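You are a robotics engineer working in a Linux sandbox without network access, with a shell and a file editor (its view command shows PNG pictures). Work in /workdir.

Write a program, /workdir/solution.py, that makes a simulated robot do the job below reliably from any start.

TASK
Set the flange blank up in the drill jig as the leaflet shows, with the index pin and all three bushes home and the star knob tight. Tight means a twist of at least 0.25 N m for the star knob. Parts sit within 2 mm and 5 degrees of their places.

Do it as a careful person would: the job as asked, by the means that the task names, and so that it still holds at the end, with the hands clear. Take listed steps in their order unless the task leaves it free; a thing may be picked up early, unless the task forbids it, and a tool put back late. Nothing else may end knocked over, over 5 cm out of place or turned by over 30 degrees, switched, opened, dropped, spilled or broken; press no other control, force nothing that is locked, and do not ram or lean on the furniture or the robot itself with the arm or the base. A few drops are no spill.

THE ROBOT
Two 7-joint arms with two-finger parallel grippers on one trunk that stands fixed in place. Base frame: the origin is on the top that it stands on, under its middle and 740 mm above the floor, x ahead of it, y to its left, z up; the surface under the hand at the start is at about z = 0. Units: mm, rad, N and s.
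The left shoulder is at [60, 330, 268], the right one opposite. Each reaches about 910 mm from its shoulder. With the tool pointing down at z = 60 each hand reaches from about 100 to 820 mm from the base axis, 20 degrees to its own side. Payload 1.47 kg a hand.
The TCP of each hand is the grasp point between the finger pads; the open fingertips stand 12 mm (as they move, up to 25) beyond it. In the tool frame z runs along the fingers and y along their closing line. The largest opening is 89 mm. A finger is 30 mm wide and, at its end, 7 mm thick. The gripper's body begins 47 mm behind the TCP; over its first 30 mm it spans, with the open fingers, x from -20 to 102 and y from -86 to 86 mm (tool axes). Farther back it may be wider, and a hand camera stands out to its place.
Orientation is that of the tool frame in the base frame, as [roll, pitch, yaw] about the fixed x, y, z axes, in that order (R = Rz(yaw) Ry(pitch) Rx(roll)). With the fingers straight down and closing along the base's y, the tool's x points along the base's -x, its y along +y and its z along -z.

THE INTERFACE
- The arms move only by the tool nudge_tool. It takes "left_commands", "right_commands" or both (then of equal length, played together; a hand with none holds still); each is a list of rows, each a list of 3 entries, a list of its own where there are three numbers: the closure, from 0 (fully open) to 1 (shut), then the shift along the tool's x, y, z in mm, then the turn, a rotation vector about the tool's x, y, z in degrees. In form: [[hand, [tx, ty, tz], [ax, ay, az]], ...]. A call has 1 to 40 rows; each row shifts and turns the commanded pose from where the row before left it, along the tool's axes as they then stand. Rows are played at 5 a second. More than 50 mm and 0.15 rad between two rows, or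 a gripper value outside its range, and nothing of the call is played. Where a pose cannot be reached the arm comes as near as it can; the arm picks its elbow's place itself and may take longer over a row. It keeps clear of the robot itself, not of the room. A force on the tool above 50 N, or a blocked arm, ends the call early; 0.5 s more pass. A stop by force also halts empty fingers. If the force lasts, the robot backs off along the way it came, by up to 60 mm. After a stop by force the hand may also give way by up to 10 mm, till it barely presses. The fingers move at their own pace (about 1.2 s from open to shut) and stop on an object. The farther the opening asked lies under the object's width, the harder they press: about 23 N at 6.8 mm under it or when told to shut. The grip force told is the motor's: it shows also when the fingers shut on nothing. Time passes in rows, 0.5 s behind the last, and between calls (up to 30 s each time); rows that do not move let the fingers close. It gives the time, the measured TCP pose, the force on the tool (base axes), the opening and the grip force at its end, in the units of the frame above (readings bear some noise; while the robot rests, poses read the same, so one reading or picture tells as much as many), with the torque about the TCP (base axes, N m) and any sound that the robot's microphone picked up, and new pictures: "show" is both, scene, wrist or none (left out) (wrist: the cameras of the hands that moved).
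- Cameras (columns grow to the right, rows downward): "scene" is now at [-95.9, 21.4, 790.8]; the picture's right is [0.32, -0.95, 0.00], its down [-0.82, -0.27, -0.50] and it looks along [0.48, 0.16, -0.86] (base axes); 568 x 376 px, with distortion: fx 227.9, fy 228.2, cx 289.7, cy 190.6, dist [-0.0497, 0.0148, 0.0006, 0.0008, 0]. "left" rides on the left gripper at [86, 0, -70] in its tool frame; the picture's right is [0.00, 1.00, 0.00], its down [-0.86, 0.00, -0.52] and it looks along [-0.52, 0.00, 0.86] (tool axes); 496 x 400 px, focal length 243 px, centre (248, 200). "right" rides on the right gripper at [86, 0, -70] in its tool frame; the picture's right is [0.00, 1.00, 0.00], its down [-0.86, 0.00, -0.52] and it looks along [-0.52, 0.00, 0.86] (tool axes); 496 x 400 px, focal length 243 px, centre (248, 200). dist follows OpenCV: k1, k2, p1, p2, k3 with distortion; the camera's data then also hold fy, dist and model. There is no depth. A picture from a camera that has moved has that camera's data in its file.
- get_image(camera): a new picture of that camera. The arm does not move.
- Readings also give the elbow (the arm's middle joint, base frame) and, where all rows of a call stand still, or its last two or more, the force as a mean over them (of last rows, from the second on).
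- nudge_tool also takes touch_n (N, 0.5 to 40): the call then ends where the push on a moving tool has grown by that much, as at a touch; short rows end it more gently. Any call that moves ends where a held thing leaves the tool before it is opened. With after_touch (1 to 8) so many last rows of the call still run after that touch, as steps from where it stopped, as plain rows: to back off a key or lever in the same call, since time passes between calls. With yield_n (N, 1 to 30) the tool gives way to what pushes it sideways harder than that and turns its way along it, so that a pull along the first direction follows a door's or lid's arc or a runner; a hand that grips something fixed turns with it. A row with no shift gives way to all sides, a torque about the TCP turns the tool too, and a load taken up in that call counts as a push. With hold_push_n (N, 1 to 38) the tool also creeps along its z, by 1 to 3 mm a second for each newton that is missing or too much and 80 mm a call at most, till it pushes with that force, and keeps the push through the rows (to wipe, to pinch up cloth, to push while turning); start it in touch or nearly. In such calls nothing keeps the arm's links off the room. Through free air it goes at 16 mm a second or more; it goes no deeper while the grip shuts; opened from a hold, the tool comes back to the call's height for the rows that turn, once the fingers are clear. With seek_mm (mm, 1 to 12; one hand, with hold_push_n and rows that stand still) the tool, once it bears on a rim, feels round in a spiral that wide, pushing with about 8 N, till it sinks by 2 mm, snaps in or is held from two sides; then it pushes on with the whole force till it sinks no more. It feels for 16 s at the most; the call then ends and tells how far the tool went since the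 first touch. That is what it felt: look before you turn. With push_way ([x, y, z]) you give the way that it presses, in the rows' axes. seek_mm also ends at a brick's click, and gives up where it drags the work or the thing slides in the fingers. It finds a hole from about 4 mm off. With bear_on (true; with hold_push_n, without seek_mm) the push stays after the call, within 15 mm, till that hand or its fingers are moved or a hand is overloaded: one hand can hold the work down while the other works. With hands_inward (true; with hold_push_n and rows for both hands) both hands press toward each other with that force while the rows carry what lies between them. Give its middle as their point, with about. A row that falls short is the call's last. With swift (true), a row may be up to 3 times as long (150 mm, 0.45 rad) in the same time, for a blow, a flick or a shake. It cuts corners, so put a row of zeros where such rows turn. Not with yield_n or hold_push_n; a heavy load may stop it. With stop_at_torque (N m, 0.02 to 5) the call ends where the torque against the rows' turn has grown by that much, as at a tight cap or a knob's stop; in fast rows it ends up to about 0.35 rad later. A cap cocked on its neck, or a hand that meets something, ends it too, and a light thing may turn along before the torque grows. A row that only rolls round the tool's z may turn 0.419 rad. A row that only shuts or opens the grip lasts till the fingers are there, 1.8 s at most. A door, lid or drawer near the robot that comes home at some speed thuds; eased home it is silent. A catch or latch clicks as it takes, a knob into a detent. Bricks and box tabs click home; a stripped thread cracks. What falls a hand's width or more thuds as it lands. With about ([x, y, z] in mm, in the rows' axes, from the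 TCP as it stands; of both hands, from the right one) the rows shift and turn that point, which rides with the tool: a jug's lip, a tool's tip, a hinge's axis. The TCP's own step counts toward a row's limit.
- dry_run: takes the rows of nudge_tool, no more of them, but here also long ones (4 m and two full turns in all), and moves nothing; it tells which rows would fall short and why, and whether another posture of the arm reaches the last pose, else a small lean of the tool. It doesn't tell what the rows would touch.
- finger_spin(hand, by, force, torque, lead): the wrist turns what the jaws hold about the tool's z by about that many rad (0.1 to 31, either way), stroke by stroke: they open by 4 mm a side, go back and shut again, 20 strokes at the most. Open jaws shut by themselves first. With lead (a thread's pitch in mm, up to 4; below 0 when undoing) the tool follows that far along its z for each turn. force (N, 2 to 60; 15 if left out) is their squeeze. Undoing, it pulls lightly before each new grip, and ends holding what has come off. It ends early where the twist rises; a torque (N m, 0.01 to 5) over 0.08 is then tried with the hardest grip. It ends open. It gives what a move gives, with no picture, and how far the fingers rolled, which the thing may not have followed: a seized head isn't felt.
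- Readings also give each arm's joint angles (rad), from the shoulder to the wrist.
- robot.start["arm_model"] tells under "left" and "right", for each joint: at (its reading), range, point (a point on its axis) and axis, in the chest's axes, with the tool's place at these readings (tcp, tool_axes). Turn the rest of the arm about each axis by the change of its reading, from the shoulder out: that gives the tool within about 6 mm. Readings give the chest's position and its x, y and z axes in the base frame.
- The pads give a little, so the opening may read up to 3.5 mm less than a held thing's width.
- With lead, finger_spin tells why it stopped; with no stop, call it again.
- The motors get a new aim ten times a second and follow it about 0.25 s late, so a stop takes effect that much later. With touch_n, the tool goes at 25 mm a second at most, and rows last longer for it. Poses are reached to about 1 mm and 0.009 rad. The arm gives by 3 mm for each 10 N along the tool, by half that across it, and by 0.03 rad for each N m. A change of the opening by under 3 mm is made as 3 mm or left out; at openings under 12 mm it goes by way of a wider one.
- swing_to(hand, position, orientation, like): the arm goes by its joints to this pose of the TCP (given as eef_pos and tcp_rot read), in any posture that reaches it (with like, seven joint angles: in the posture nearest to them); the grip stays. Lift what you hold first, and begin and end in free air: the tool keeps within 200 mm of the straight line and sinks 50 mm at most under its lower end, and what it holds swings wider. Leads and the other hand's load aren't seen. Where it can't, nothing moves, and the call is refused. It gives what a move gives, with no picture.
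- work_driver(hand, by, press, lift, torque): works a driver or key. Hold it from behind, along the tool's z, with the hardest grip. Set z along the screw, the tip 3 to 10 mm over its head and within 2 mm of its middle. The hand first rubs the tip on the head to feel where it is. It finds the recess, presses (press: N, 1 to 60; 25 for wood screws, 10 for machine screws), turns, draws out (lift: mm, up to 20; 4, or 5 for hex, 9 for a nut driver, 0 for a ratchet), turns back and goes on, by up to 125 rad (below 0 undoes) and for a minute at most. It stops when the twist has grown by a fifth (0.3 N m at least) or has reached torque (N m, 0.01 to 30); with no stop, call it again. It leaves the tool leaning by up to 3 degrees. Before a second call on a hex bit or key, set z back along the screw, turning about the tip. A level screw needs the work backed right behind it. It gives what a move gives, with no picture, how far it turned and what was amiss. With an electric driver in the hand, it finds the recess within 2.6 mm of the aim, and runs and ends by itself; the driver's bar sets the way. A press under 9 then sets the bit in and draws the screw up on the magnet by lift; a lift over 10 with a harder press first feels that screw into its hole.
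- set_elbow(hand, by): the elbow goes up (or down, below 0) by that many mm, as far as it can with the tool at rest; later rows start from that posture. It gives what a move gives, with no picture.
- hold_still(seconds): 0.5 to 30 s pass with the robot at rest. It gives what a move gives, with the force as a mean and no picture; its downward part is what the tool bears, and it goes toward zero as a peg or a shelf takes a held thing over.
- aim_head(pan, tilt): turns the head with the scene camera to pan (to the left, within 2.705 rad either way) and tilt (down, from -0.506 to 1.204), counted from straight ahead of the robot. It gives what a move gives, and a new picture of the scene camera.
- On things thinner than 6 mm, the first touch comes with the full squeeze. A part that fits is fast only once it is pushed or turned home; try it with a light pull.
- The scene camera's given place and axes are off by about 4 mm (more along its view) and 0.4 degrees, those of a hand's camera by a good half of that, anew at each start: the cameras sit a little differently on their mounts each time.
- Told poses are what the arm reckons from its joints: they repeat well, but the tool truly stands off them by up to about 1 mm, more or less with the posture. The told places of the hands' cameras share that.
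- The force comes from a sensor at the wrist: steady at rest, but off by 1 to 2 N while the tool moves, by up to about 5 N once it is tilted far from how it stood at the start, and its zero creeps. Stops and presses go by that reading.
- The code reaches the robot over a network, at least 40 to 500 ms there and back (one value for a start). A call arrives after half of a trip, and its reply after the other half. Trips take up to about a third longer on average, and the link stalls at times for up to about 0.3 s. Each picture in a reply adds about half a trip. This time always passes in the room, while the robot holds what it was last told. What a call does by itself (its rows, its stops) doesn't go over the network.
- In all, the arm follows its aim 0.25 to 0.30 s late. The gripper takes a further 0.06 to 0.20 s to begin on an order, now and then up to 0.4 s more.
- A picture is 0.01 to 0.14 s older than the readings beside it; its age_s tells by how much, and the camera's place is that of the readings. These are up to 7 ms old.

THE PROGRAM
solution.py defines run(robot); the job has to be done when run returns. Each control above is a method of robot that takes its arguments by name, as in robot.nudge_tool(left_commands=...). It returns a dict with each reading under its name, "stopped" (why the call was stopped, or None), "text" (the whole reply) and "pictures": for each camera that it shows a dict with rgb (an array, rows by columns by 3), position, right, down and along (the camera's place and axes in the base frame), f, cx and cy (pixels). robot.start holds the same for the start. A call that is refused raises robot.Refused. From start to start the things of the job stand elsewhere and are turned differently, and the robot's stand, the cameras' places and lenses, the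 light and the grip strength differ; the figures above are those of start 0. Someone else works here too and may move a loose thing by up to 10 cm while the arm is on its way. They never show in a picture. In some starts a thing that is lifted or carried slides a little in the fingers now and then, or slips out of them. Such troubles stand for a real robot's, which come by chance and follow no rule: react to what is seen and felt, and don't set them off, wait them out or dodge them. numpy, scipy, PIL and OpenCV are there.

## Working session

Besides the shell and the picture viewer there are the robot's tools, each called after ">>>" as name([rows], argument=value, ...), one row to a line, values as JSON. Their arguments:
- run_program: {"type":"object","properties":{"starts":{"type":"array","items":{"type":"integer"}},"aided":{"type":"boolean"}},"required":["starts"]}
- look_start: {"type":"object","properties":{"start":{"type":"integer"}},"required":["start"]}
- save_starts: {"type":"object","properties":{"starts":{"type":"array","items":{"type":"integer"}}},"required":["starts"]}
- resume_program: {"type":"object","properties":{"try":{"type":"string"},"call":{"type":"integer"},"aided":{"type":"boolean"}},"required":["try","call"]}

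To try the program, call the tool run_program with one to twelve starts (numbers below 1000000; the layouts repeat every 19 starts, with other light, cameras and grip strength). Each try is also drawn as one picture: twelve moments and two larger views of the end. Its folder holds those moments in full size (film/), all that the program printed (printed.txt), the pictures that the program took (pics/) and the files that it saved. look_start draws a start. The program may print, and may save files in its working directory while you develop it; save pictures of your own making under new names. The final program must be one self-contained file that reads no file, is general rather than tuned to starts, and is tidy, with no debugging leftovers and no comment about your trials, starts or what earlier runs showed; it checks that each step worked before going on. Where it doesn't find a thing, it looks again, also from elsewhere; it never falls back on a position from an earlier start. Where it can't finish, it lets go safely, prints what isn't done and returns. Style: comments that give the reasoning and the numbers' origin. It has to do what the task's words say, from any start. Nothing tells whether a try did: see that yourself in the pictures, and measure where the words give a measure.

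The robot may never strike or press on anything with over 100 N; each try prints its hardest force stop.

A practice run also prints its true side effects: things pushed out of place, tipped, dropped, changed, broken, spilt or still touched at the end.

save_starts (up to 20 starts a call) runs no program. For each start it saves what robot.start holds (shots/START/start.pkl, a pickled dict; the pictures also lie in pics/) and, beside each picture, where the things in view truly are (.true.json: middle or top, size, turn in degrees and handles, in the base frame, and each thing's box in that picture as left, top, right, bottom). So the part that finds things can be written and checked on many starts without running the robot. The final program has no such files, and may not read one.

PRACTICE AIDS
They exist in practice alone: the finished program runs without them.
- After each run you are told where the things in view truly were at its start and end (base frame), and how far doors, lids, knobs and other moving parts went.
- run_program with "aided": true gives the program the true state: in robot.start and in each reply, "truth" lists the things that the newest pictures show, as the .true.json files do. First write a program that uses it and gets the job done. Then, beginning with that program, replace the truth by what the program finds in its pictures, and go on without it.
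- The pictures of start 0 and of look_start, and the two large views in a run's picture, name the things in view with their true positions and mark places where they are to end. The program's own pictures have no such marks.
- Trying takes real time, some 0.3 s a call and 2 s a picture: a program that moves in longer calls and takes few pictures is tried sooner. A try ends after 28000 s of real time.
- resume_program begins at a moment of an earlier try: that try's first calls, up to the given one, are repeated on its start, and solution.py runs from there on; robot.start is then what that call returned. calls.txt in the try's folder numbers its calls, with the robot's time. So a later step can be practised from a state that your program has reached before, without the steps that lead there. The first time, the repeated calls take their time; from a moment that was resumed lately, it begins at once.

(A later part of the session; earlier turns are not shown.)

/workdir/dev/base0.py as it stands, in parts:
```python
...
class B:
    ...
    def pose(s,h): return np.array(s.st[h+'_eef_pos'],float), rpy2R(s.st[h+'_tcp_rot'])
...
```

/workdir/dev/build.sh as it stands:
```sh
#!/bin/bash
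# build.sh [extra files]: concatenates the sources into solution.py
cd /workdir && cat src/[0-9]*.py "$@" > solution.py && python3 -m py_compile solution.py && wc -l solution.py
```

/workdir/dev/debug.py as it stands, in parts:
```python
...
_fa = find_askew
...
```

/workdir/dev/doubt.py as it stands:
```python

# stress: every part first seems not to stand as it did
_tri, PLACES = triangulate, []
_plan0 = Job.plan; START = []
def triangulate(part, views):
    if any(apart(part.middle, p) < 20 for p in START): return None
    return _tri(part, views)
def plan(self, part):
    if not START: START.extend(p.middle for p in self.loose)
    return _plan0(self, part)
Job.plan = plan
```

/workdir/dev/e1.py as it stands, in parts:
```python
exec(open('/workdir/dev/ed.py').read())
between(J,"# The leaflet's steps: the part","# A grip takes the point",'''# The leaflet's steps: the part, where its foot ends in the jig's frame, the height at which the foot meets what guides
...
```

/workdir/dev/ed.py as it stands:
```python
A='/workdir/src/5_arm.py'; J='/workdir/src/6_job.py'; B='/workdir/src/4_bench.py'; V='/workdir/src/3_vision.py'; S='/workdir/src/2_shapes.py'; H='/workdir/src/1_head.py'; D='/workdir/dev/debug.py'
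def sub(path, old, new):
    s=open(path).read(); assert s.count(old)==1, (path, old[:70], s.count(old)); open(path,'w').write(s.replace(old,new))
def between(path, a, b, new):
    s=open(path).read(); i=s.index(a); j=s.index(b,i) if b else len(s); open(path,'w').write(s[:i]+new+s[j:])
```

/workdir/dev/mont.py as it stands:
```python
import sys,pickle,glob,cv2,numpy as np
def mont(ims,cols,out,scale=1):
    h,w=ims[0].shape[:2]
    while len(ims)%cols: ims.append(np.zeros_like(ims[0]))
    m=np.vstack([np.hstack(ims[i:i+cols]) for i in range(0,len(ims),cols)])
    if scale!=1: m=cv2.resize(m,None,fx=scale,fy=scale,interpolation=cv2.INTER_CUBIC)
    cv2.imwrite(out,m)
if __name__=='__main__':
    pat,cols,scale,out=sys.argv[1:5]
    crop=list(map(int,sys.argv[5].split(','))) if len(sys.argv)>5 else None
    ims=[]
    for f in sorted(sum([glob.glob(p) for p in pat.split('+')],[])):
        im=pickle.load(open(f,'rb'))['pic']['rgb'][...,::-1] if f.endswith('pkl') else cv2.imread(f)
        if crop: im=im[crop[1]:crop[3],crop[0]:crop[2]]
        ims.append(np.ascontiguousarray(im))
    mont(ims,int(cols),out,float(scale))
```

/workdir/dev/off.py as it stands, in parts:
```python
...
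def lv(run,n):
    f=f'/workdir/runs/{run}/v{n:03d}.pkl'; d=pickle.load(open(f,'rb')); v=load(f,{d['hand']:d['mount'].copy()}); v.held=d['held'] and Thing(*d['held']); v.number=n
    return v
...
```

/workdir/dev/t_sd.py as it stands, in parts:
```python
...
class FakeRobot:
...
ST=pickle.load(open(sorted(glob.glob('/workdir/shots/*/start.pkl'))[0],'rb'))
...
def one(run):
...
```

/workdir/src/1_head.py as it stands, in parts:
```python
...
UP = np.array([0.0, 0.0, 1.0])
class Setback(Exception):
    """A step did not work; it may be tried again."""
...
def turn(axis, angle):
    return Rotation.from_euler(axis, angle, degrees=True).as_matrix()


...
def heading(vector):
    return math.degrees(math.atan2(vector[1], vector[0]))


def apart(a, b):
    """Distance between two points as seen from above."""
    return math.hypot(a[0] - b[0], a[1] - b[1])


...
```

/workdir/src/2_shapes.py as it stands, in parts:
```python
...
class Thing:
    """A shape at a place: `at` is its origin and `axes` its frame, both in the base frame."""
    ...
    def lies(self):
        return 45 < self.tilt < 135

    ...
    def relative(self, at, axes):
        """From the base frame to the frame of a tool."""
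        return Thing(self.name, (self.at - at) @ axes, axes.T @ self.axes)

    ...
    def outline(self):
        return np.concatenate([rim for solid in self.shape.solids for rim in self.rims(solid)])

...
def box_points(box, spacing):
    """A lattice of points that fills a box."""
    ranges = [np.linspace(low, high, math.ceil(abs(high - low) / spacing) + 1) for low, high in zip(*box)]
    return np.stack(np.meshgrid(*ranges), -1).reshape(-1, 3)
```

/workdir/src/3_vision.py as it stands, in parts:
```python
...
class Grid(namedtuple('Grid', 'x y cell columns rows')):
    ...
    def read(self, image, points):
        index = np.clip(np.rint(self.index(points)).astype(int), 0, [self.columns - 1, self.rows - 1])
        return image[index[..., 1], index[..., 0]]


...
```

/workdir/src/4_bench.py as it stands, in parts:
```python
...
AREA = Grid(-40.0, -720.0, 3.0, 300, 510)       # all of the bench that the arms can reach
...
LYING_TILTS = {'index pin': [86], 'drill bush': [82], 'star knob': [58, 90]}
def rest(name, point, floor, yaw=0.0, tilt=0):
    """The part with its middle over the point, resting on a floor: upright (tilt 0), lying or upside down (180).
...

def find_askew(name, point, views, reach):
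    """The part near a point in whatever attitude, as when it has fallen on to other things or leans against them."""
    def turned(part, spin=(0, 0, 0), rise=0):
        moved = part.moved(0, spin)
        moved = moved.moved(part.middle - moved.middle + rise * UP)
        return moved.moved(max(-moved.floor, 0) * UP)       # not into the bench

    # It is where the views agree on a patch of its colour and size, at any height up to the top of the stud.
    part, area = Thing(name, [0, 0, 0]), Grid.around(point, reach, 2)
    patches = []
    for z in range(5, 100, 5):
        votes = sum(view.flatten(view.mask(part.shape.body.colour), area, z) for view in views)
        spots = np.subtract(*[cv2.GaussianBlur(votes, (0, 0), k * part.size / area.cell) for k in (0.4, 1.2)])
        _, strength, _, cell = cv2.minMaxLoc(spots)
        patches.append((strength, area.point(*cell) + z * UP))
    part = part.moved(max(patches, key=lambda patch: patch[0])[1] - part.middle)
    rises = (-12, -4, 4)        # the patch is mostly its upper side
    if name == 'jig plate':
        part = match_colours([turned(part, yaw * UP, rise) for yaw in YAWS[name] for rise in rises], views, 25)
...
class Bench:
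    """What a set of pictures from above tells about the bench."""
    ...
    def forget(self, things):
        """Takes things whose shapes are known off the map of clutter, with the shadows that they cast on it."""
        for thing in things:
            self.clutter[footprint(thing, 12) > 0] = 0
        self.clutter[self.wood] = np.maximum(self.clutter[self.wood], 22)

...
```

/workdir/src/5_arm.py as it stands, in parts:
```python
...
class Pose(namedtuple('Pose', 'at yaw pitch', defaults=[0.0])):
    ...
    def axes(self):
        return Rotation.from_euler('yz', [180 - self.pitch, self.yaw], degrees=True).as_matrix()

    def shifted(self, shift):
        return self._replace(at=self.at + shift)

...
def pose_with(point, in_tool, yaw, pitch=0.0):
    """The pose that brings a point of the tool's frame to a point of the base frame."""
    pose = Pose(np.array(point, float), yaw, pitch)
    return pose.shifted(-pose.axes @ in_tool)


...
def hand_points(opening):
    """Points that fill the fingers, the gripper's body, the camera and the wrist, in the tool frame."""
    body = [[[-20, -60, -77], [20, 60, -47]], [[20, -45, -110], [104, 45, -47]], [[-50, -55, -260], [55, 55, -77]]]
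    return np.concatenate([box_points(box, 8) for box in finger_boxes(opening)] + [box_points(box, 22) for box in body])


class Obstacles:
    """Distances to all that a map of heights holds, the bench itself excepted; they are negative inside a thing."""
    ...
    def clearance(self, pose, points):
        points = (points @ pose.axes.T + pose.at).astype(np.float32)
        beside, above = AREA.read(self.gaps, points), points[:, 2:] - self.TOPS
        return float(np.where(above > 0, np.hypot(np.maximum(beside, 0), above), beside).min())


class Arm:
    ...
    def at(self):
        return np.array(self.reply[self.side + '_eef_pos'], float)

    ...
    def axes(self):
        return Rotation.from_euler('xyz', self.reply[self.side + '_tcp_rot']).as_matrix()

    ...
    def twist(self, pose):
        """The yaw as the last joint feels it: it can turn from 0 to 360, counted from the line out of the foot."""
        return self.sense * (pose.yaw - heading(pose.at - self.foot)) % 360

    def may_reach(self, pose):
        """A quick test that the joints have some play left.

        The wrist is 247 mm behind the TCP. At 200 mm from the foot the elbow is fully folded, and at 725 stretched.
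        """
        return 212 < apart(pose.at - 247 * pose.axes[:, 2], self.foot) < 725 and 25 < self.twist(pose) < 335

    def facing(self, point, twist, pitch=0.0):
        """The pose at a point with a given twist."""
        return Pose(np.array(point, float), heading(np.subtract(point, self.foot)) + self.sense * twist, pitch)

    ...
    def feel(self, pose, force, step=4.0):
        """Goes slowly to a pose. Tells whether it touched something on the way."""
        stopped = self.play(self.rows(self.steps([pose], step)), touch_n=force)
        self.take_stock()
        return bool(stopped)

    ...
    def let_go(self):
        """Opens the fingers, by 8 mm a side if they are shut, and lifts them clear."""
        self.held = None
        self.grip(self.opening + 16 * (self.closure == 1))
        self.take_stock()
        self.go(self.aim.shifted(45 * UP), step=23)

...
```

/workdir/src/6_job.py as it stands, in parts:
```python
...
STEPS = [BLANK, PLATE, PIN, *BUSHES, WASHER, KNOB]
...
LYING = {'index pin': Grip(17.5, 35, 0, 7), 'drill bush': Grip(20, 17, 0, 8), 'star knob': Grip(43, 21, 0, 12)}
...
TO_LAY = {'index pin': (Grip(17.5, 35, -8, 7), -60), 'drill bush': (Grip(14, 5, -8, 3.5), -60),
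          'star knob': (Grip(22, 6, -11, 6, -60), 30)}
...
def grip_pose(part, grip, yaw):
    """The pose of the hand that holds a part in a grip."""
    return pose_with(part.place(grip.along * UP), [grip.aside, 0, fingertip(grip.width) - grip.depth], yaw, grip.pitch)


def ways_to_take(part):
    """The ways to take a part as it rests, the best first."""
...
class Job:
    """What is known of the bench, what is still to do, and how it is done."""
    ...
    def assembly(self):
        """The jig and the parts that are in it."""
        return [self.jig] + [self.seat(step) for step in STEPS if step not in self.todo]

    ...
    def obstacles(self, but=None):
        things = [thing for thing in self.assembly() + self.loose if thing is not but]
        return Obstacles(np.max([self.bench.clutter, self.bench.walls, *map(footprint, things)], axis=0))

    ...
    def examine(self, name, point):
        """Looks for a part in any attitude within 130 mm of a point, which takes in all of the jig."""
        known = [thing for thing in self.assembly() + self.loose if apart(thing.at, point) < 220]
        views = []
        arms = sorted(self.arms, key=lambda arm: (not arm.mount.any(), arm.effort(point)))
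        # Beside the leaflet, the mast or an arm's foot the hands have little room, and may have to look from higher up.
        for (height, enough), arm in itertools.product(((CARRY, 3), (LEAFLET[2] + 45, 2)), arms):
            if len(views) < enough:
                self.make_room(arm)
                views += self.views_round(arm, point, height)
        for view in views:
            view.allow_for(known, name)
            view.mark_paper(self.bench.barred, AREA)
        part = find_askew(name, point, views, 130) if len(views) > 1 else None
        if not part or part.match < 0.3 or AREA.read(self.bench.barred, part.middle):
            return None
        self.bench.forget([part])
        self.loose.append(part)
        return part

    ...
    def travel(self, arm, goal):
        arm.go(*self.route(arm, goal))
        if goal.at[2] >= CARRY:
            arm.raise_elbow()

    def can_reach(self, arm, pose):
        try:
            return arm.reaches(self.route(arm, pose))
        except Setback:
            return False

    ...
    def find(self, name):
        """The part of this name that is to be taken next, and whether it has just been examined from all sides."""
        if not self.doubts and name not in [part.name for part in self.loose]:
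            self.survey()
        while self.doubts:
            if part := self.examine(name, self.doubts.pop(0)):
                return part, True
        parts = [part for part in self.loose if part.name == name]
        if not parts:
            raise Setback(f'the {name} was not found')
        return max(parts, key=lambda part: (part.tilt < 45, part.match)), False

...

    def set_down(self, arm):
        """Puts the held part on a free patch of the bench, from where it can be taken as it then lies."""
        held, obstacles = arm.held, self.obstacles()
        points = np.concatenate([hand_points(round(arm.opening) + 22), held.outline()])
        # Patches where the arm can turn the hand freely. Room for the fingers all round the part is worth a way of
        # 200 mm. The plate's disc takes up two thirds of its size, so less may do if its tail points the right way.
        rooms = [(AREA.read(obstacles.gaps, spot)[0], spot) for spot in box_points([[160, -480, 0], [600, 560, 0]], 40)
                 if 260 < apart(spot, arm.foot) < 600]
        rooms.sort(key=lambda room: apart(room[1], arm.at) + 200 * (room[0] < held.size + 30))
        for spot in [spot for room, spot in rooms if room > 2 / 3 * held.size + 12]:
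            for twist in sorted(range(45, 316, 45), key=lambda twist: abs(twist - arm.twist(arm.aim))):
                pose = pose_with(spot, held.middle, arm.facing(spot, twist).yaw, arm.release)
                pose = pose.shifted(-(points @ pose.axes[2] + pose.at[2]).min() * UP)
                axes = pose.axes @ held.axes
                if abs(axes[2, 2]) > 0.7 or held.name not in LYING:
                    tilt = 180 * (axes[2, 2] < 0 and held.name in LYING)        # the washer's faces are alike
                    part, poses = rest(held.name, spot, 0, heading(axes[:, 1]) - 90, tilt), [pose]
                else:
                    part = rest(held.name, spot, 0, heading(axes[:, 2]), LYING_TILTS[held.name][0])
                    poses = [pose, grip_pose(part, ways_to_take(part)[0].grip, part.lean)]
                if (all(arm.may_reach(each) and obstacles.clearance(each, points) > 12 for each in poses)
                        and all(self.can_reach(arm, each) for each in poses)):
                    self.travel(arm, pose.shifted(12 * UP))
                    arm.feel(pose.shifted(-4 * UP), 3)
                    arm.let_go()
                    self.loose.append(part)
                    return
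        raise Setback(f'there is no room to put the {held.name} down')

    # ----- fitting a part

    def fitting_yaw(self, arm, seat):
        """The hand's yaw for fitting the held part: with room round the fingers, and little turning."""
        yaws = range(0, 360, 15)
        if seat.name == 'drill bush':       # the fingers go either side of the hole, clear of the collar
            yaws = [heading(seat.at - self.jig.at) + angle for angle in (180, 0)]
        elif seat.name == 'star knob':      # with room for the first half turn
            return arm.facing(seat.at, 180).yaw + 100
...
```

```bash
cd /workdir && cat dev/t_sv.py | head -30; cat dev/off.py | head -40; cat > dev/t_sd2.py <<'EOF'
exec(open('/workdir/dev/t_sd.py').read().split("def one(")[0])
run='035_start4'
vs=[lv(run,n) for n in range(97,105)]
job=Job(FakeRobot(ST)); job.bench=b=Bench(vs,[a.foot for a in job.arms]); job.walls=Obstacles(b.walls)
job.jig=Thing('jig',[287.6,150.9,0],turn('z',-89.8)); job.todo=STEPS[5:]
bush=rest('drill bush',np.array([435.7,-318,0]),0,0,180)
job.loose=[rest('clamp washer',np.array([416,45,0.]),0),rest('star knob',np.array([111,-17,0.]),0)]
b.forget(job.assembly()+job.loose+[bush])
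arm=job.arms[1]; pose=grip_pose(bush,TO_LAY['drill bush'][0],-30)
arm.held=bush.relative(pose.at,pose.axes); arm.release=-60; arm.aim=pose
arm.reply={arm.side+'_eef_pos':pose.at,arm.side+'_grip_width':14.0}
got=[]
job.can_reach=lambda a,q:(got.append(q),False)[1]
mr=arm.may_reach; calls=[]
arm.may_reach=lambda p:(calls.append((p,mr(p))),mr(p))[1]
t=time.process_time()
try: job.set_down(arm)
except Setback as e: print(e)
print(len(got),len(calls),sum(c[1] for c in calls),time.process_time()-t, arm.held.size)
for p,ok in calls[:14]: print(np.round(p.at),round(p.yaw),p.pitch,ok,round(arm.twist(p)),round(apart(p.at-247*p.axes[:,2],arm.foot)))
EOF
python3 dev/t_sd2.py
```

```text
exec(open('/workdir/dev/off.py').read())
import re,os
from multiprocessing import Pool
cv2.setNumThreads(1)
def surveys(run,limit=4):
    out=[];cur=None
    for l in open(f'{run}/log.txt'):
        if '> survey' in l: cur=[]
        elif '= survey' in l and cur: out.append(cur); cur=None
        elif cur is not None and '. look v' in l: cur.append(int(re.search(r'look v(\d+)',l)[1]))
    return [(os.path.basename(run),x) for x in out[:limit] if len(x)==8]
def one(job):
    run,ns=job; vs=[lv(run,n) for n in ns]; T={}
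    if not vs[0].truth: return ''
    for v in vs:
        for t in v.truth: 
            if not any(u['name']==t['name'] and apart(u['centre'],t['centre'])<8 for u in T.values()): T[len(T)]=t
    T=list(T.values()); b=Bench(vs,[np.array([60,330,0]),np.array([60,-330,0])]); m=re.search(r'survey +\(<jig \[(\S+) (\S+) \S+ y(\S+)',open(f'/workdir/runs/{run}/log.txt').read()); jig=Thing('jig',[float(m[1]),float(m[2]),0],turn('z',float(m[3])))
    jm=b.search('jig')[0].match if ns[0]==1 else 1
    seated=[t for t in T if t['name'] in SHAPES and apart(t['centre'],jig.at)<80 and t['centre'][2]>35]
    known=[jig]+([Thing('jig plate',jig.at+36*UP,jig.axes)] if any(t['name']=='jig plate' for t in seated) else []); out=[f'jig {jm:.2f}']*int(jm<.55)
    for name in dict.fromkeys(s.name for s in STEPS):
        true=[t for t in T if t['name']==name and t not in seated]
        if not true: continue
        found=b.search(name,known); good=[];bad=[]
        for p in found:
            t=min(true,key=lambda t:apart(t['centre'],p.middle))
            if apart(t['centre'],p.middle)<(25 if name=='jig plate' else 10):
                good.append(p); known.append(p)
                if abs(t['tilt']-p.tilt)>30: out.append(f"STANCE {name.split()[-1]} {t['tilt']}/{p.tilt:.0f}")
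import sys,glob,pickle,time
sys.path.insert(0,'/workdir/dev')
for f in sorted(glob.glob('/workdir/src/[0-9]*.py')): exec(compile(open(f).read(),f,'exec'))
from mont import mont
def load(f,mount=None):
    d=pickle.load(open(f,'rb')); h=d.get('hand') or ('left' if any(k in f for k in('jig','plate','blank')) else 'right'); st=d['st']
    m=mount[h] if mount is not None else np.zeros(6)
    v=View(d['pic'],m,np.array(st[h+'_eef_pos']),Rotation.from_euler('xyz',st[h+'_tcp_rot']).as_matrix(),st[h+'_grip_width'])
    v.truth=d.get('truth'); v.hand=h; v.file=f; v.raw=d['pic']['rgb']; v.st=st
    return v
PAL=np.array([(60,140,60),(255,255,255),(130,110,100),(0,0,0),(255,60,0),(0,0,255),(0,220,255),(60,120,170),(0,255,0),(200,200,120)],np.uint8)
def labimg(v):
    im=PAL[v.labels].copy(); im[~v.clear]=(im[~v.clear]*.5+[120,0,120]).astype(np.uint8); return im
def overlay(v,things,centre,half=45,k=4):
    u=np.rint(v.project(np.array(centre,float))).astype(int); x0,y0=u-half
    im=cv2.warpAffine(v.raw[...,::-1],np.array([[k,0,(0.5-x0)*k-.5],[0,k,(0.5-y0)*k-.5]]),(2*half*k,2*half*k),flags=cv2.INTER_CUBIC)
    im=(255*(im/255.)**.75).astype(np.uint8)
    for t,mode in things:
        if mode=='edges':
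            loc,px,n,_=trace_edges(v,t,1.5,())
            for p in v.project(t.place(loc)): cv2.circle(im,(int((p[0]+.5-x0)*k),int((p[1]+.5-y0)*k)),1,(255,0,255),-1)
        else:
            for p in v.project(t.outline()): cv2.circle(im,(int((p[0]+.5-x0)*k),int((p[1]+.5-y0)*k)),1,(0,255,255),-1)
    return im
np.set_printoptions(suppress=True,precision=2,linewidth=200)
def lv(run,n):
    f=f'/workdir/runs/{run}/v{n:03d}.pkl'; d=pickle.load(open(f,'rb')); v=load(f,{d['hand']:d['mount'].copy()}); v.held=d['held'] and Thing(*d['held']); v.number=n
    return v
def true_thing(v,name,near):
    t=min([t for t in v.truth if t['name']==name],key=lambda t:apart(t['centre'],near)); h=SHAPES[name].height
    A=turn('z',t['yaw']); return Thing(name,np.array(t['centre'],float)-[0,0,h/2]-(16.5*A[:,0] if name=='jig plate' else 0),A)Traceback (most recent call last):
  File "/workdir/dev/t_sd2.py", line 1, in <module>
    exec(open('/workdir/dev/t_sd.py').read().split("def one(")[0])
    ~~~~^^^^^^^^^^^^^^^^^^^^^^^^^^^^^^^^^^^^^^^^^^^^^^^^^^^^^^^^^^
  File "<string>", line 1
    exec(open('/workdir/dev/t_sv.py').read().split("
                                                   ^
SyntaxError: unterminated string literal (detected at line 1)
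```

```bash
cd /workdir && sed -i "1s|.*|exec(open('/workdir/dev/t_sd.py').read().split('\\\\ndef one(')[0])|" dev/t_sd2.py && head -1 dev/t_sd2.py && python3 dev/t_sd2.py
```

```text
exec(open('/workdir/dev/t_sd.py').read().split('\ndef one(')[0])
there is no room to put the drill bush down
0 660 555 0.40181553999999986 15.239750654128173
[ 455. -334.   35.] -43 -60 True 43 570
[ 441. -340.   35.] -88 -60 True 87 446
[ 426. -335.   35.] -133 -60 True 133 271
[ 420. -321.   35.] -178 -60 False 180 146
[ 425. -306.   35.] -223 -60 True 227 271
[ 439. -300.   35.] -268 -60 True 273 446
[ 454. -305.   35.] -313 -60 True 317 570
[ 415. -334.   35.] -43 -60 True 43 532
[ 401. -340.   35.] -88 -60 True 87 413
[ 386. -335.   35.] -133 -60 True 132 241
[ 380. -321.   35.] -178 -60 False 180 106
[ 385. -306.   35.] -223 -60 True 228 241
[ 399. -300.   35.] -268 -60 True 273 413
[ 414. -305.   35.] -313 -60 True 317 532
```

```bash
cd /workdir && cat >> dev/t_sd2.py <<'EOF'
ob=job.obstacles(); points=np.concatenate([hand_points(36),arm.held.outline()])
print([round(ob.clearance(p,points)) for p,ok in calls if ok][:80])
h=np.max([b.clutter,b.walls,*map(footprint,job.assembly()+job.loose)],axis=0)
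cv2.imwrite('/tmp/h.png',cv2.resize(cv2.applyColorMap(np.clip(h*2.5,0,255).astype(np.uint8),cv2.COLORMAP_JET),None,fx=2,fy=2,interpolation=0).transpose(1,0,2)[::-1,::-1])
EOF
python3 dev/t_sd2.py | tail -1
```

```text
[-32, -11, 5, 6, 6, 3, -4, -11, 5, 6, 6, -3, -23, 10, 18, -40, 6, 6, -46, -8, 10, 18, -23, 2, 6, -32, -40, -52, -26, 18, -34, 10, 15, -23, -37, -11, 5, 17, -36, -17, 3, -40, -52, -26, 11, 13, -46, 43, -23, -37, 6, 18, -43, 6, -9, -52, -40, -53, -29, 30, -34, 6, -11, 5, -11, 3, 10, 6, 7, -12, 23, -17, 14, -60, 3, 2, -69, 11, 10, 17]
```

View /tmp/h.png

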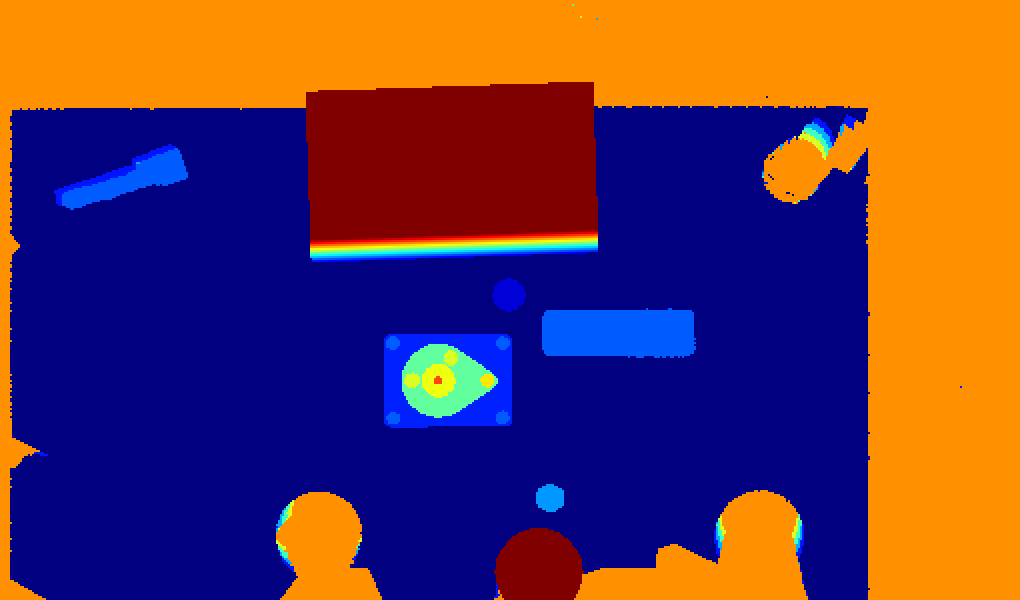

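```bash
cd /workdir && cp -r src dev/src_bak5 && cat dev/t_ask.py && python3 - <<'EOF'
exec(open('/workdir/dev/ed.py').read())
between(J, "    def set_down(self, arm):", "    # ----- fitting a part", '''    def set_down(self, arm):
        """Puts the held part on a free patch of the bench, from where it can be taken as it then lies."""
        held, obstacles = arm.held, self.obstacles()
        points = np.concatenate([hand_points(round(arm.opening) + 22), held.outline()])
        # Patches where the arm can turn the hand freely, but not the one where the part may have been hard to make out.
        rooms = [(AREA.read(obstacles.gaps, spot)[0], spot) for spot in box_points([[160, -480, 0], [600, 560, 0]], 40)
                 if 260 < apart(spot, arm.foot) < 600 and apart(spot, arm.at) > 60]
        # Room for the fingers all round the part is worth a way of 200 mm. The plate's disc takes up two thirds of its
        # size, so less may do if its tail points the right way.
        rooms.sort(key=lambda room: apart(room[1], arm.at) + 200 * (room[0] < held.size + 30))
        spots = [spot for room, spot in rooms if room > 2 / 3 * held.size + 12]
        twists = sorted(range(45, 316, 45), key=lambda twist: abs(twist - arm.twist(arm.aim)))
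        # A lying part is best left where it can be stood up next. Failing that, it will be moved once more.
        for choosy, spot, twist in itertools.product((True, False), spots, twists):
            pose = pose_with(spot, held.middle, arm.facing(spot, twist).yaw, arm.release)
            pose = pose.shifted(-(points @ pose.axes[2] + pose.at[2]).min() * UP)
            axes = pose.axes @ held.axes
            if abs(axes[2, 2]) > 0.7 or held.name not in LYING:
                tilt = 180 * (axes[2, 2] < 0 and held.name in LYING)        # the washer's faces are alike
                part, poses = rest(held.name, spot, 0, heading(axes[:, 1]) - 90, tilt), [pose]
            else:
                part = rest(held.name, spot, 0, heading(axes[:, 2]), LYING_TILTS[held.name][0])
                poses = [pose] + [grip_pose(part, ways_to_take(part)[0].grip, part.lean)] * choosy
            if (all(arm.may_reach(each) and obstacles.clearance(each, points) > 12 for each in poses)
                    and all(self.can_reach(arm, each) for each in poses)):
                self.travel(arm, pose.shifted(12 * UP))
                arm.feel(pose.shifted(-4 * UP), 3)
                arm.let_go()
                self.loose.append(part)
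                return
        raise Setback(f'there is no room to put the {held.name} down')

''')
sub(J, '''examined from all sides."""
        if not self.doubts and''', '''examined from all sides."""
        if len(self.failed) > 3:        # what the fingers keep missing may not be the part at all
            self.missed += self.doubts
            self.doubts, self.loose = [], []
        if not self.doubts and''')
sub(J, '''        part = find_askew(name, point, views, 130) if len(views) > 1 else None
''', '''        # On the jig it may be as high as the top of the stud. Elsewhere it can rest on nothing higher than 30 mm.
        highest = 95 if apart(point, self.jig.at) < 200 else 40
        part = find_askew(name, point, views, 130, highest) if len(views) > 1 else None
''')
sub(B, "def find_askew(name, point, views, reach):", "def find_askew(name, point, views, reach, highest):")
sub(B, "at any height up to the top of the stud.", "at any height up to the highest.")
sub(B, "range(5, 100, 5)", "range(5, highest + 1, 5)")
sub(D, "def find_askew(name, point, views, reach):\n    r = _fa(name, point, views, reach);", "def find_askew(name, point, views, reach, highest):\n    r = _fa(name, point, views, reach, highest);")
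EOF
awk 'length>120' src/*.py; python3 dev/t_sd2.py | head -2; ls runs/035_start17/x*
```

```text
exec(open('/workdir/dev/off.py').read())
import os
from multiprocessing import Pool
cv2.setNumThreads(1)
def case(f):
    run=f.split('/')[-2]; name,point,ns,known=pickle.load(open(f,'rb')); vs=[lv(run,n) for n in ns]
    for v in vs: v.allow_for([Thing(*k) for k in known],name)
    return name,point,vs,known
def truth(vs,name,near,known=()):
    T=[t for v in vs for t in v.truth or [] if t['name']==name and not any(k[0]==name and np.linalg.norm(Thing(*k).middle-t['centre'])<4 for k in known)]
    return min(T,key=lambda t:apart(t['centre'],near)) if T else None
def one(f):
    name,point,vs,known=case(f); t0=time.time(); p=find_askew(name,point,vs,130); dt=time.time()-t0; t=truth(vs,name,point,known)
    mid=p.place([16.5,0,13]) if name=='jig plate' else p.middle
    s=f"{f.split('/')[-2][:3]}_{f.split('start')[1][:-4]} {name.split()[-1]} n{len(vs)} m{p.match:.2f} t{p.tilt:.0f} fl{p.floor:.0f} {dt:.0f}s"
    if t: s+=f" | true t{t['tilt']} z{t['centre'][2]:.0f} d{apart(t['centre'],point):.0f} err{(mid-t['centre']).round()}"
    im=np.hstack([overlay(v,[(p,'o')],p.middle,*((100,1) if p.size>40 else (50,2))) for v in vs[:4]]+[np.zeros((200,200,3),np.uint8)]*max(0,4-len(vs)))
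    return s,im
if __name__=='__main__':
    fs=[f for a in sys.argv[1:] for f in sorted(glob.glob(f'/workdir/runs/{a}.pkl'))]
    R=Pool(2).map(one,fs,1)
    for s,_ in R: print(s)
    ims=[im for _,im in R][:8]; ims+=[ims[0]*0]*(len(ims)%2); cv2.imwrite('/workdir/pics/a.png',np.vstack([np.hstack(ims[i:i+2]) for i in range(0,len(ims),2)]))
there is no room to put the drill bush down
72 1136 956 0.99211549 15.239750654128173
runs/035_start17/x015.pkl
runs/035_start17/x024.pkl
runs/035_start17/x034.pkl
runs/035_start17/x048.pkl
runs/035_start17/x054.pkl
runs/035_start17/x060.pkl
runs/035_start17/x064.pkl
runs/035_start17/x068.pkl
runs/035_start17/x072.pkl
runs/035_start17/x076.pkl
runs/035_start17/x080.pkl
runs/035_start17/x084.pkl
runs/035_start17/x088.pkl
runs/035_start17/x092.pkl
runs/035_start17/x096.pkl
runs/035_start17/x100.pkl
runs/035_start17/x104.pkl
runs/035_start17/x108.pkl
runs/035_start17/x112.pkl
runs/035_start17/x116.pkl
runs/035_start17/x120.pkl
runs/035_start17/x124.pkl
```

```bash
cd /workdir && sed -i 's/p=find_askew(name,point,vs,130)/p=find_askew(name,point,vs,130,95 if any(k[0]=="jig" and apart(k[1],point)<200 for k in known) else 40)/' dev/t_ask.py && python3 dev/t_ask.py '035_start17/x0[1-6]*' && python3 dev/t_ask.py '035_start[1249]*/x0[0-9]*' | grep -v 035_17 | head -40; python3 dev/t_ask.py '035_start17/x0[4-6]*' > /dev/null
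```

```text
035_17/x015 blank n3 m0.60 t0 fl0 1s | true t0 z15 d60 err[ 131. -206.    0.]
035_17/x024 plate n4 m0.88 t0 fl0 3s | true t0 z13 d16 err[ 0. -3.  0.]
035_17/x034 pin n4 m0.70 t0 fl0 6s | true t0 z22 d2 err[-0. -2.  0.]
035_17/x048 bush n4 m0.78 t0 fl0 4s | true t0 z12 d1 err[ 0.  1. -0.]
035_17/x054 bush n4 m0.77 t0 fl0 3s | true t0 z12 d0 err[ 0.  0. -0.]
035_17/x060 bush n4 m0.77 t0 fl0 4s | true t0 z12 d0 err[-0.  1. -0.]
035_17/x064 bush n4 m0.71 t0 fl0 3s | true t0 z12 d138 err[ 0.  0. -0.]
035_17/x068 bush n4 m0.46 t92 fl5 4s | true t0 z12 d151 err[-1.  4.  3.]
035_10/x015 blank n4 m0.96 t0 fl0 2s | true t0 z15 d1 err[-0. -0.  0.]
035_10/x029 plate n2 m0.91 t0 fl0 1s | true t0 z13 d16 err[0. 0. 0.]
035_10/x037 pin n4 m0.73 t3 fl0 5s | true t0 z22 d1 err[-0.  0.  0.]
035_10/x047 bush n4 m0.74 t0 fl0 5s | true t0 z12 d1 err[-0. -0. -0.]
035_10/x053 bush n4 m0.71 t0 fl0 5s | true t0 z12 d1 err[ 1. -1. -0.]
035_10/x067 bush n4 m0.73 t2 fl0 4s | true t0 z12 d1 err[ 0. -1. -0.]
035_14/x015 blank n2 m0.90 t0 fl0 1s | true t0 z15 d1 err[ 1. -1.  0.]
035_14/x033 pin n4 m0.73 t0 fl0 6s | true t0 z22 d1 err[-0.  1.  0.]
035_14/x043 bush n4 m0.69 t0 fl0 5s | true t0 z12 d1 err[-1.  0. -0.]
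035_14/x049 bush n3 m0.71 t0 fl0 2s | true t0 z12 d0 err[-0. -0. -0.]
035_14/x054 bush n3 m0.15 t110 fl0 3s | true t0 z12 d0 err[ 83. 134.   1.]
035_14/x072 washer n4 m0.74 t0 fl0 3s | true t0 z5 d1 err[-0.  0. -0.]
035_14/x082 knob n3 m0.87 t0 fl0 4s | true t0 z14 d1 err[-3.  0.  0.]
035_2/x015 blank n4 m0.95 t0 fl0 1s | true t0 z15 d1 err[ 1. -0.  0.]
035_2/x021 blank n4 m0.96 t0 fl0 1s | true t0 z15 d1 err[1. 0. 0.]
035_2/x027 blank n4 m0.95 t0 fl0 1s | true t0 z15 d2 err[0. 1. 0.]
035_2/x033 blank n4 m0.96 t0 fl0 1s | true t0 z15 d1 err[1. 0. 0.]
035_2/x039 blank n4 m0.96 t0 fl0 1s | true t0 z15 d0 err[0. 0. 0.]
035_2/x045 blank n4 m0.96 t0 fl0 2s | true t0 z15 d1 err[1. 0. 0.]
035_2/x051 blank n4 m0.96 t0 fl0 1s | true t0 z15 d1 err[ 0. -1.  0.]
035_2/x057 blank n4 m0.96 t0 fl0 1s | true t0 z15 d1 err[1. 0. 0.]
035_2/x063 blank n4 m0.96 t0 fl0 1s | true t0 z15 d1 err[1. 0. 0.]
035_2/x069 blank n4 m0.96 t0 fl0 1s | true t0 z15 d1 err[ 1. -1.  0.]
035_2/x075 blank n4 m0.96 t0 fl0 1s | true t0 z15 d1 err[1. 0. 0.]
035_2/x081 blank n4 m0.95 t0 fl0 1s | true t0 z15 d2 err[ 0. -1.  0.]
035_2/x087 blank n4 m0.96 t0 fl0 1s | true t0 z15 d1 err[1. 0. 0.]
035_2/x093 blank n4 m0.94 t0 fl0 1s | true t0 z15 d2 err[2. 1. 0.]
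035_2/x099 blank n4 m0.95 t0 fl0 1s | true t0 z15 d1 err[1. 0. 0.]
035_4/x015 blank n3 m0.86 t39 fl2 1s | true t0 z15 d74 err[-207.  -11.   29.]
035_4/x024 plate n4 m0.89 t0 fl0 2s | true t0 z13 d16 err[-1.  1.  0.]
035_4/x034 pin n5 m0.72 t7 fl0 5s | true t0 z22 d3 err[-3.  3.  0.]
035_4/x061 bush n4 m0.80 t3 fl0 3s | true t0 z12 d1 err[ 1. -0. -0.]
035_4/x075 bush n4 m0.70 t2 fl0 4s | true t0 z12 d2 err[-2.  0. -0.]
035_4/x081 bush n3 m0.70 t2 fl0 2s | true t0 z12 d3 err[ 0.  1. -0.]
035_9/x015 blank n2 m0.97 t0 fl0 1s | true t0 z15 d1 err[-0. -1.  0.]
035_9/x023 plate n4 m0.89 t0 fl0 2s | true t0 z13 d16 err[-1. -1. -0.]
035_9/x029 plate n4 m0.88 t0 fl0 2s | true t0 z13 d16 err[-1. -1.  0.]
035_9/x035 plate n4 m0.88 t0 fl0 3s | true t0 z13 d14 err[ 0. -2. -0.]
035_9/x041 plate n4 m0.89 t0 fl0 2s | true t0 z13 d17 err[-1. -1. -0.]
035_9/x047 plate n4 m0.89 t0 fl0 2s | true t0 z13 d17 err[-1. -2.  0.]
```

View /workdir/pics/a.png

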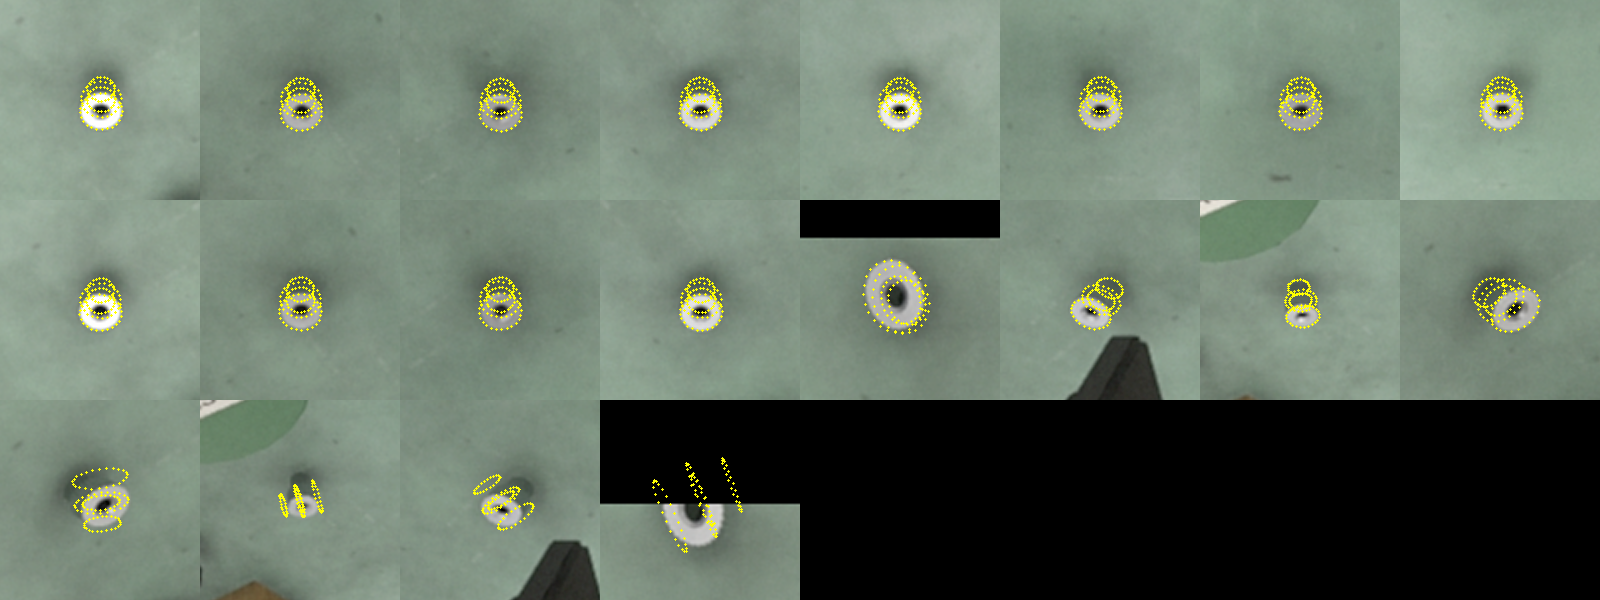

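```bash
cd /workdir && for r in 17 4; do grep -m1 askew runs/035_start$r/log.txt | cut -c1-220; done; grep askew runs/035_start14/log.txt | sed -n 5p | cut -c1-220; python3 dev/t_ask.py '035_start17/x015' '035_start4/x015' '035_start14/x054'
```

```text
  83.1     askew (v15 v16 v17) <blank [539.4 630.2 0.0] y0.0 t0.0 m0.97> mid [539.4 630.2 15.0] lean0 floor0 TRUE [540 632 15] y64.0 t0
 110.4     askew (v15 v16 v17) <blank [288.0 331.7 1.3] y0.0 t0.0 m0.96> mid [288.0 331.7 16.3] lean0 floor1 TRUE [290 332 15] y-88.0 t0
 373.3     askew (v54 v55 v56) <bush [653.7 -295.4 0.0] y0.0 t0.0 m0.76> mid [653.7 -295.4 11.5] lean0 floor0 TRUE [654 -295 12] y-53.0 t0
035_17/x015 blank n3 m0.60 t0 fl0 1s | true t0 z15 d60 err[ 131. -206.    0.]
035_4/x015 blank n3 m0.86 t39 fl2 1s | true t0 z15 d74 err[-207.  -11.   29.]
035_14/x054 bush n3 m0.15 t110 fl0 3s | true t0 z12 d0 err[ 83. 134.   1.]
```

View /workdir/pics/a.png

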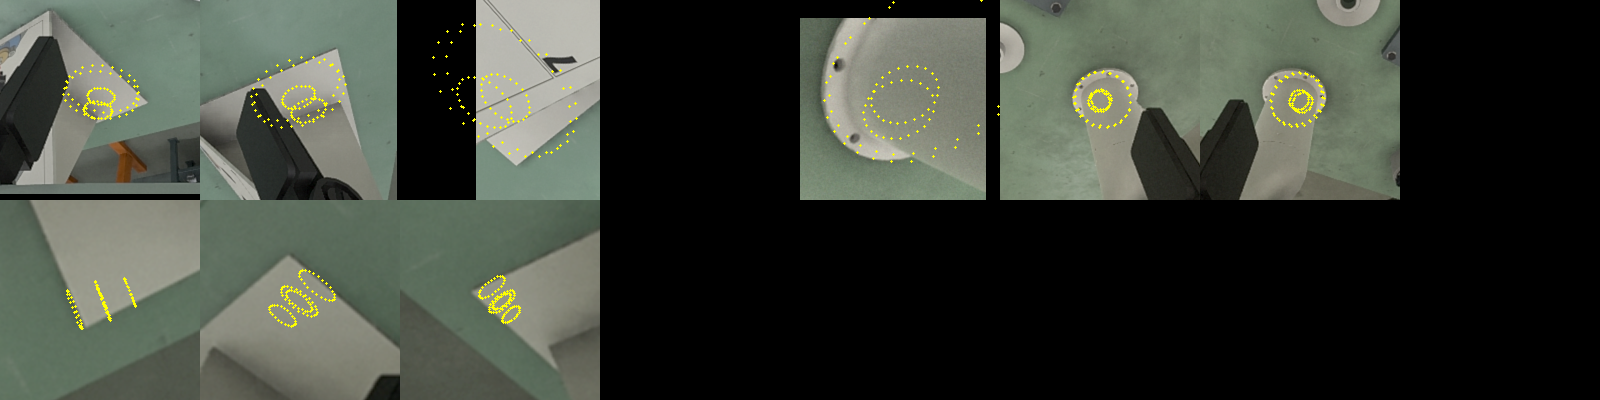

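```bash
cd /workdir && dev/build.sh dev/debug.py dev/doubt.py && python3 -c "import solution"
```

```text
1696 solution.py
```

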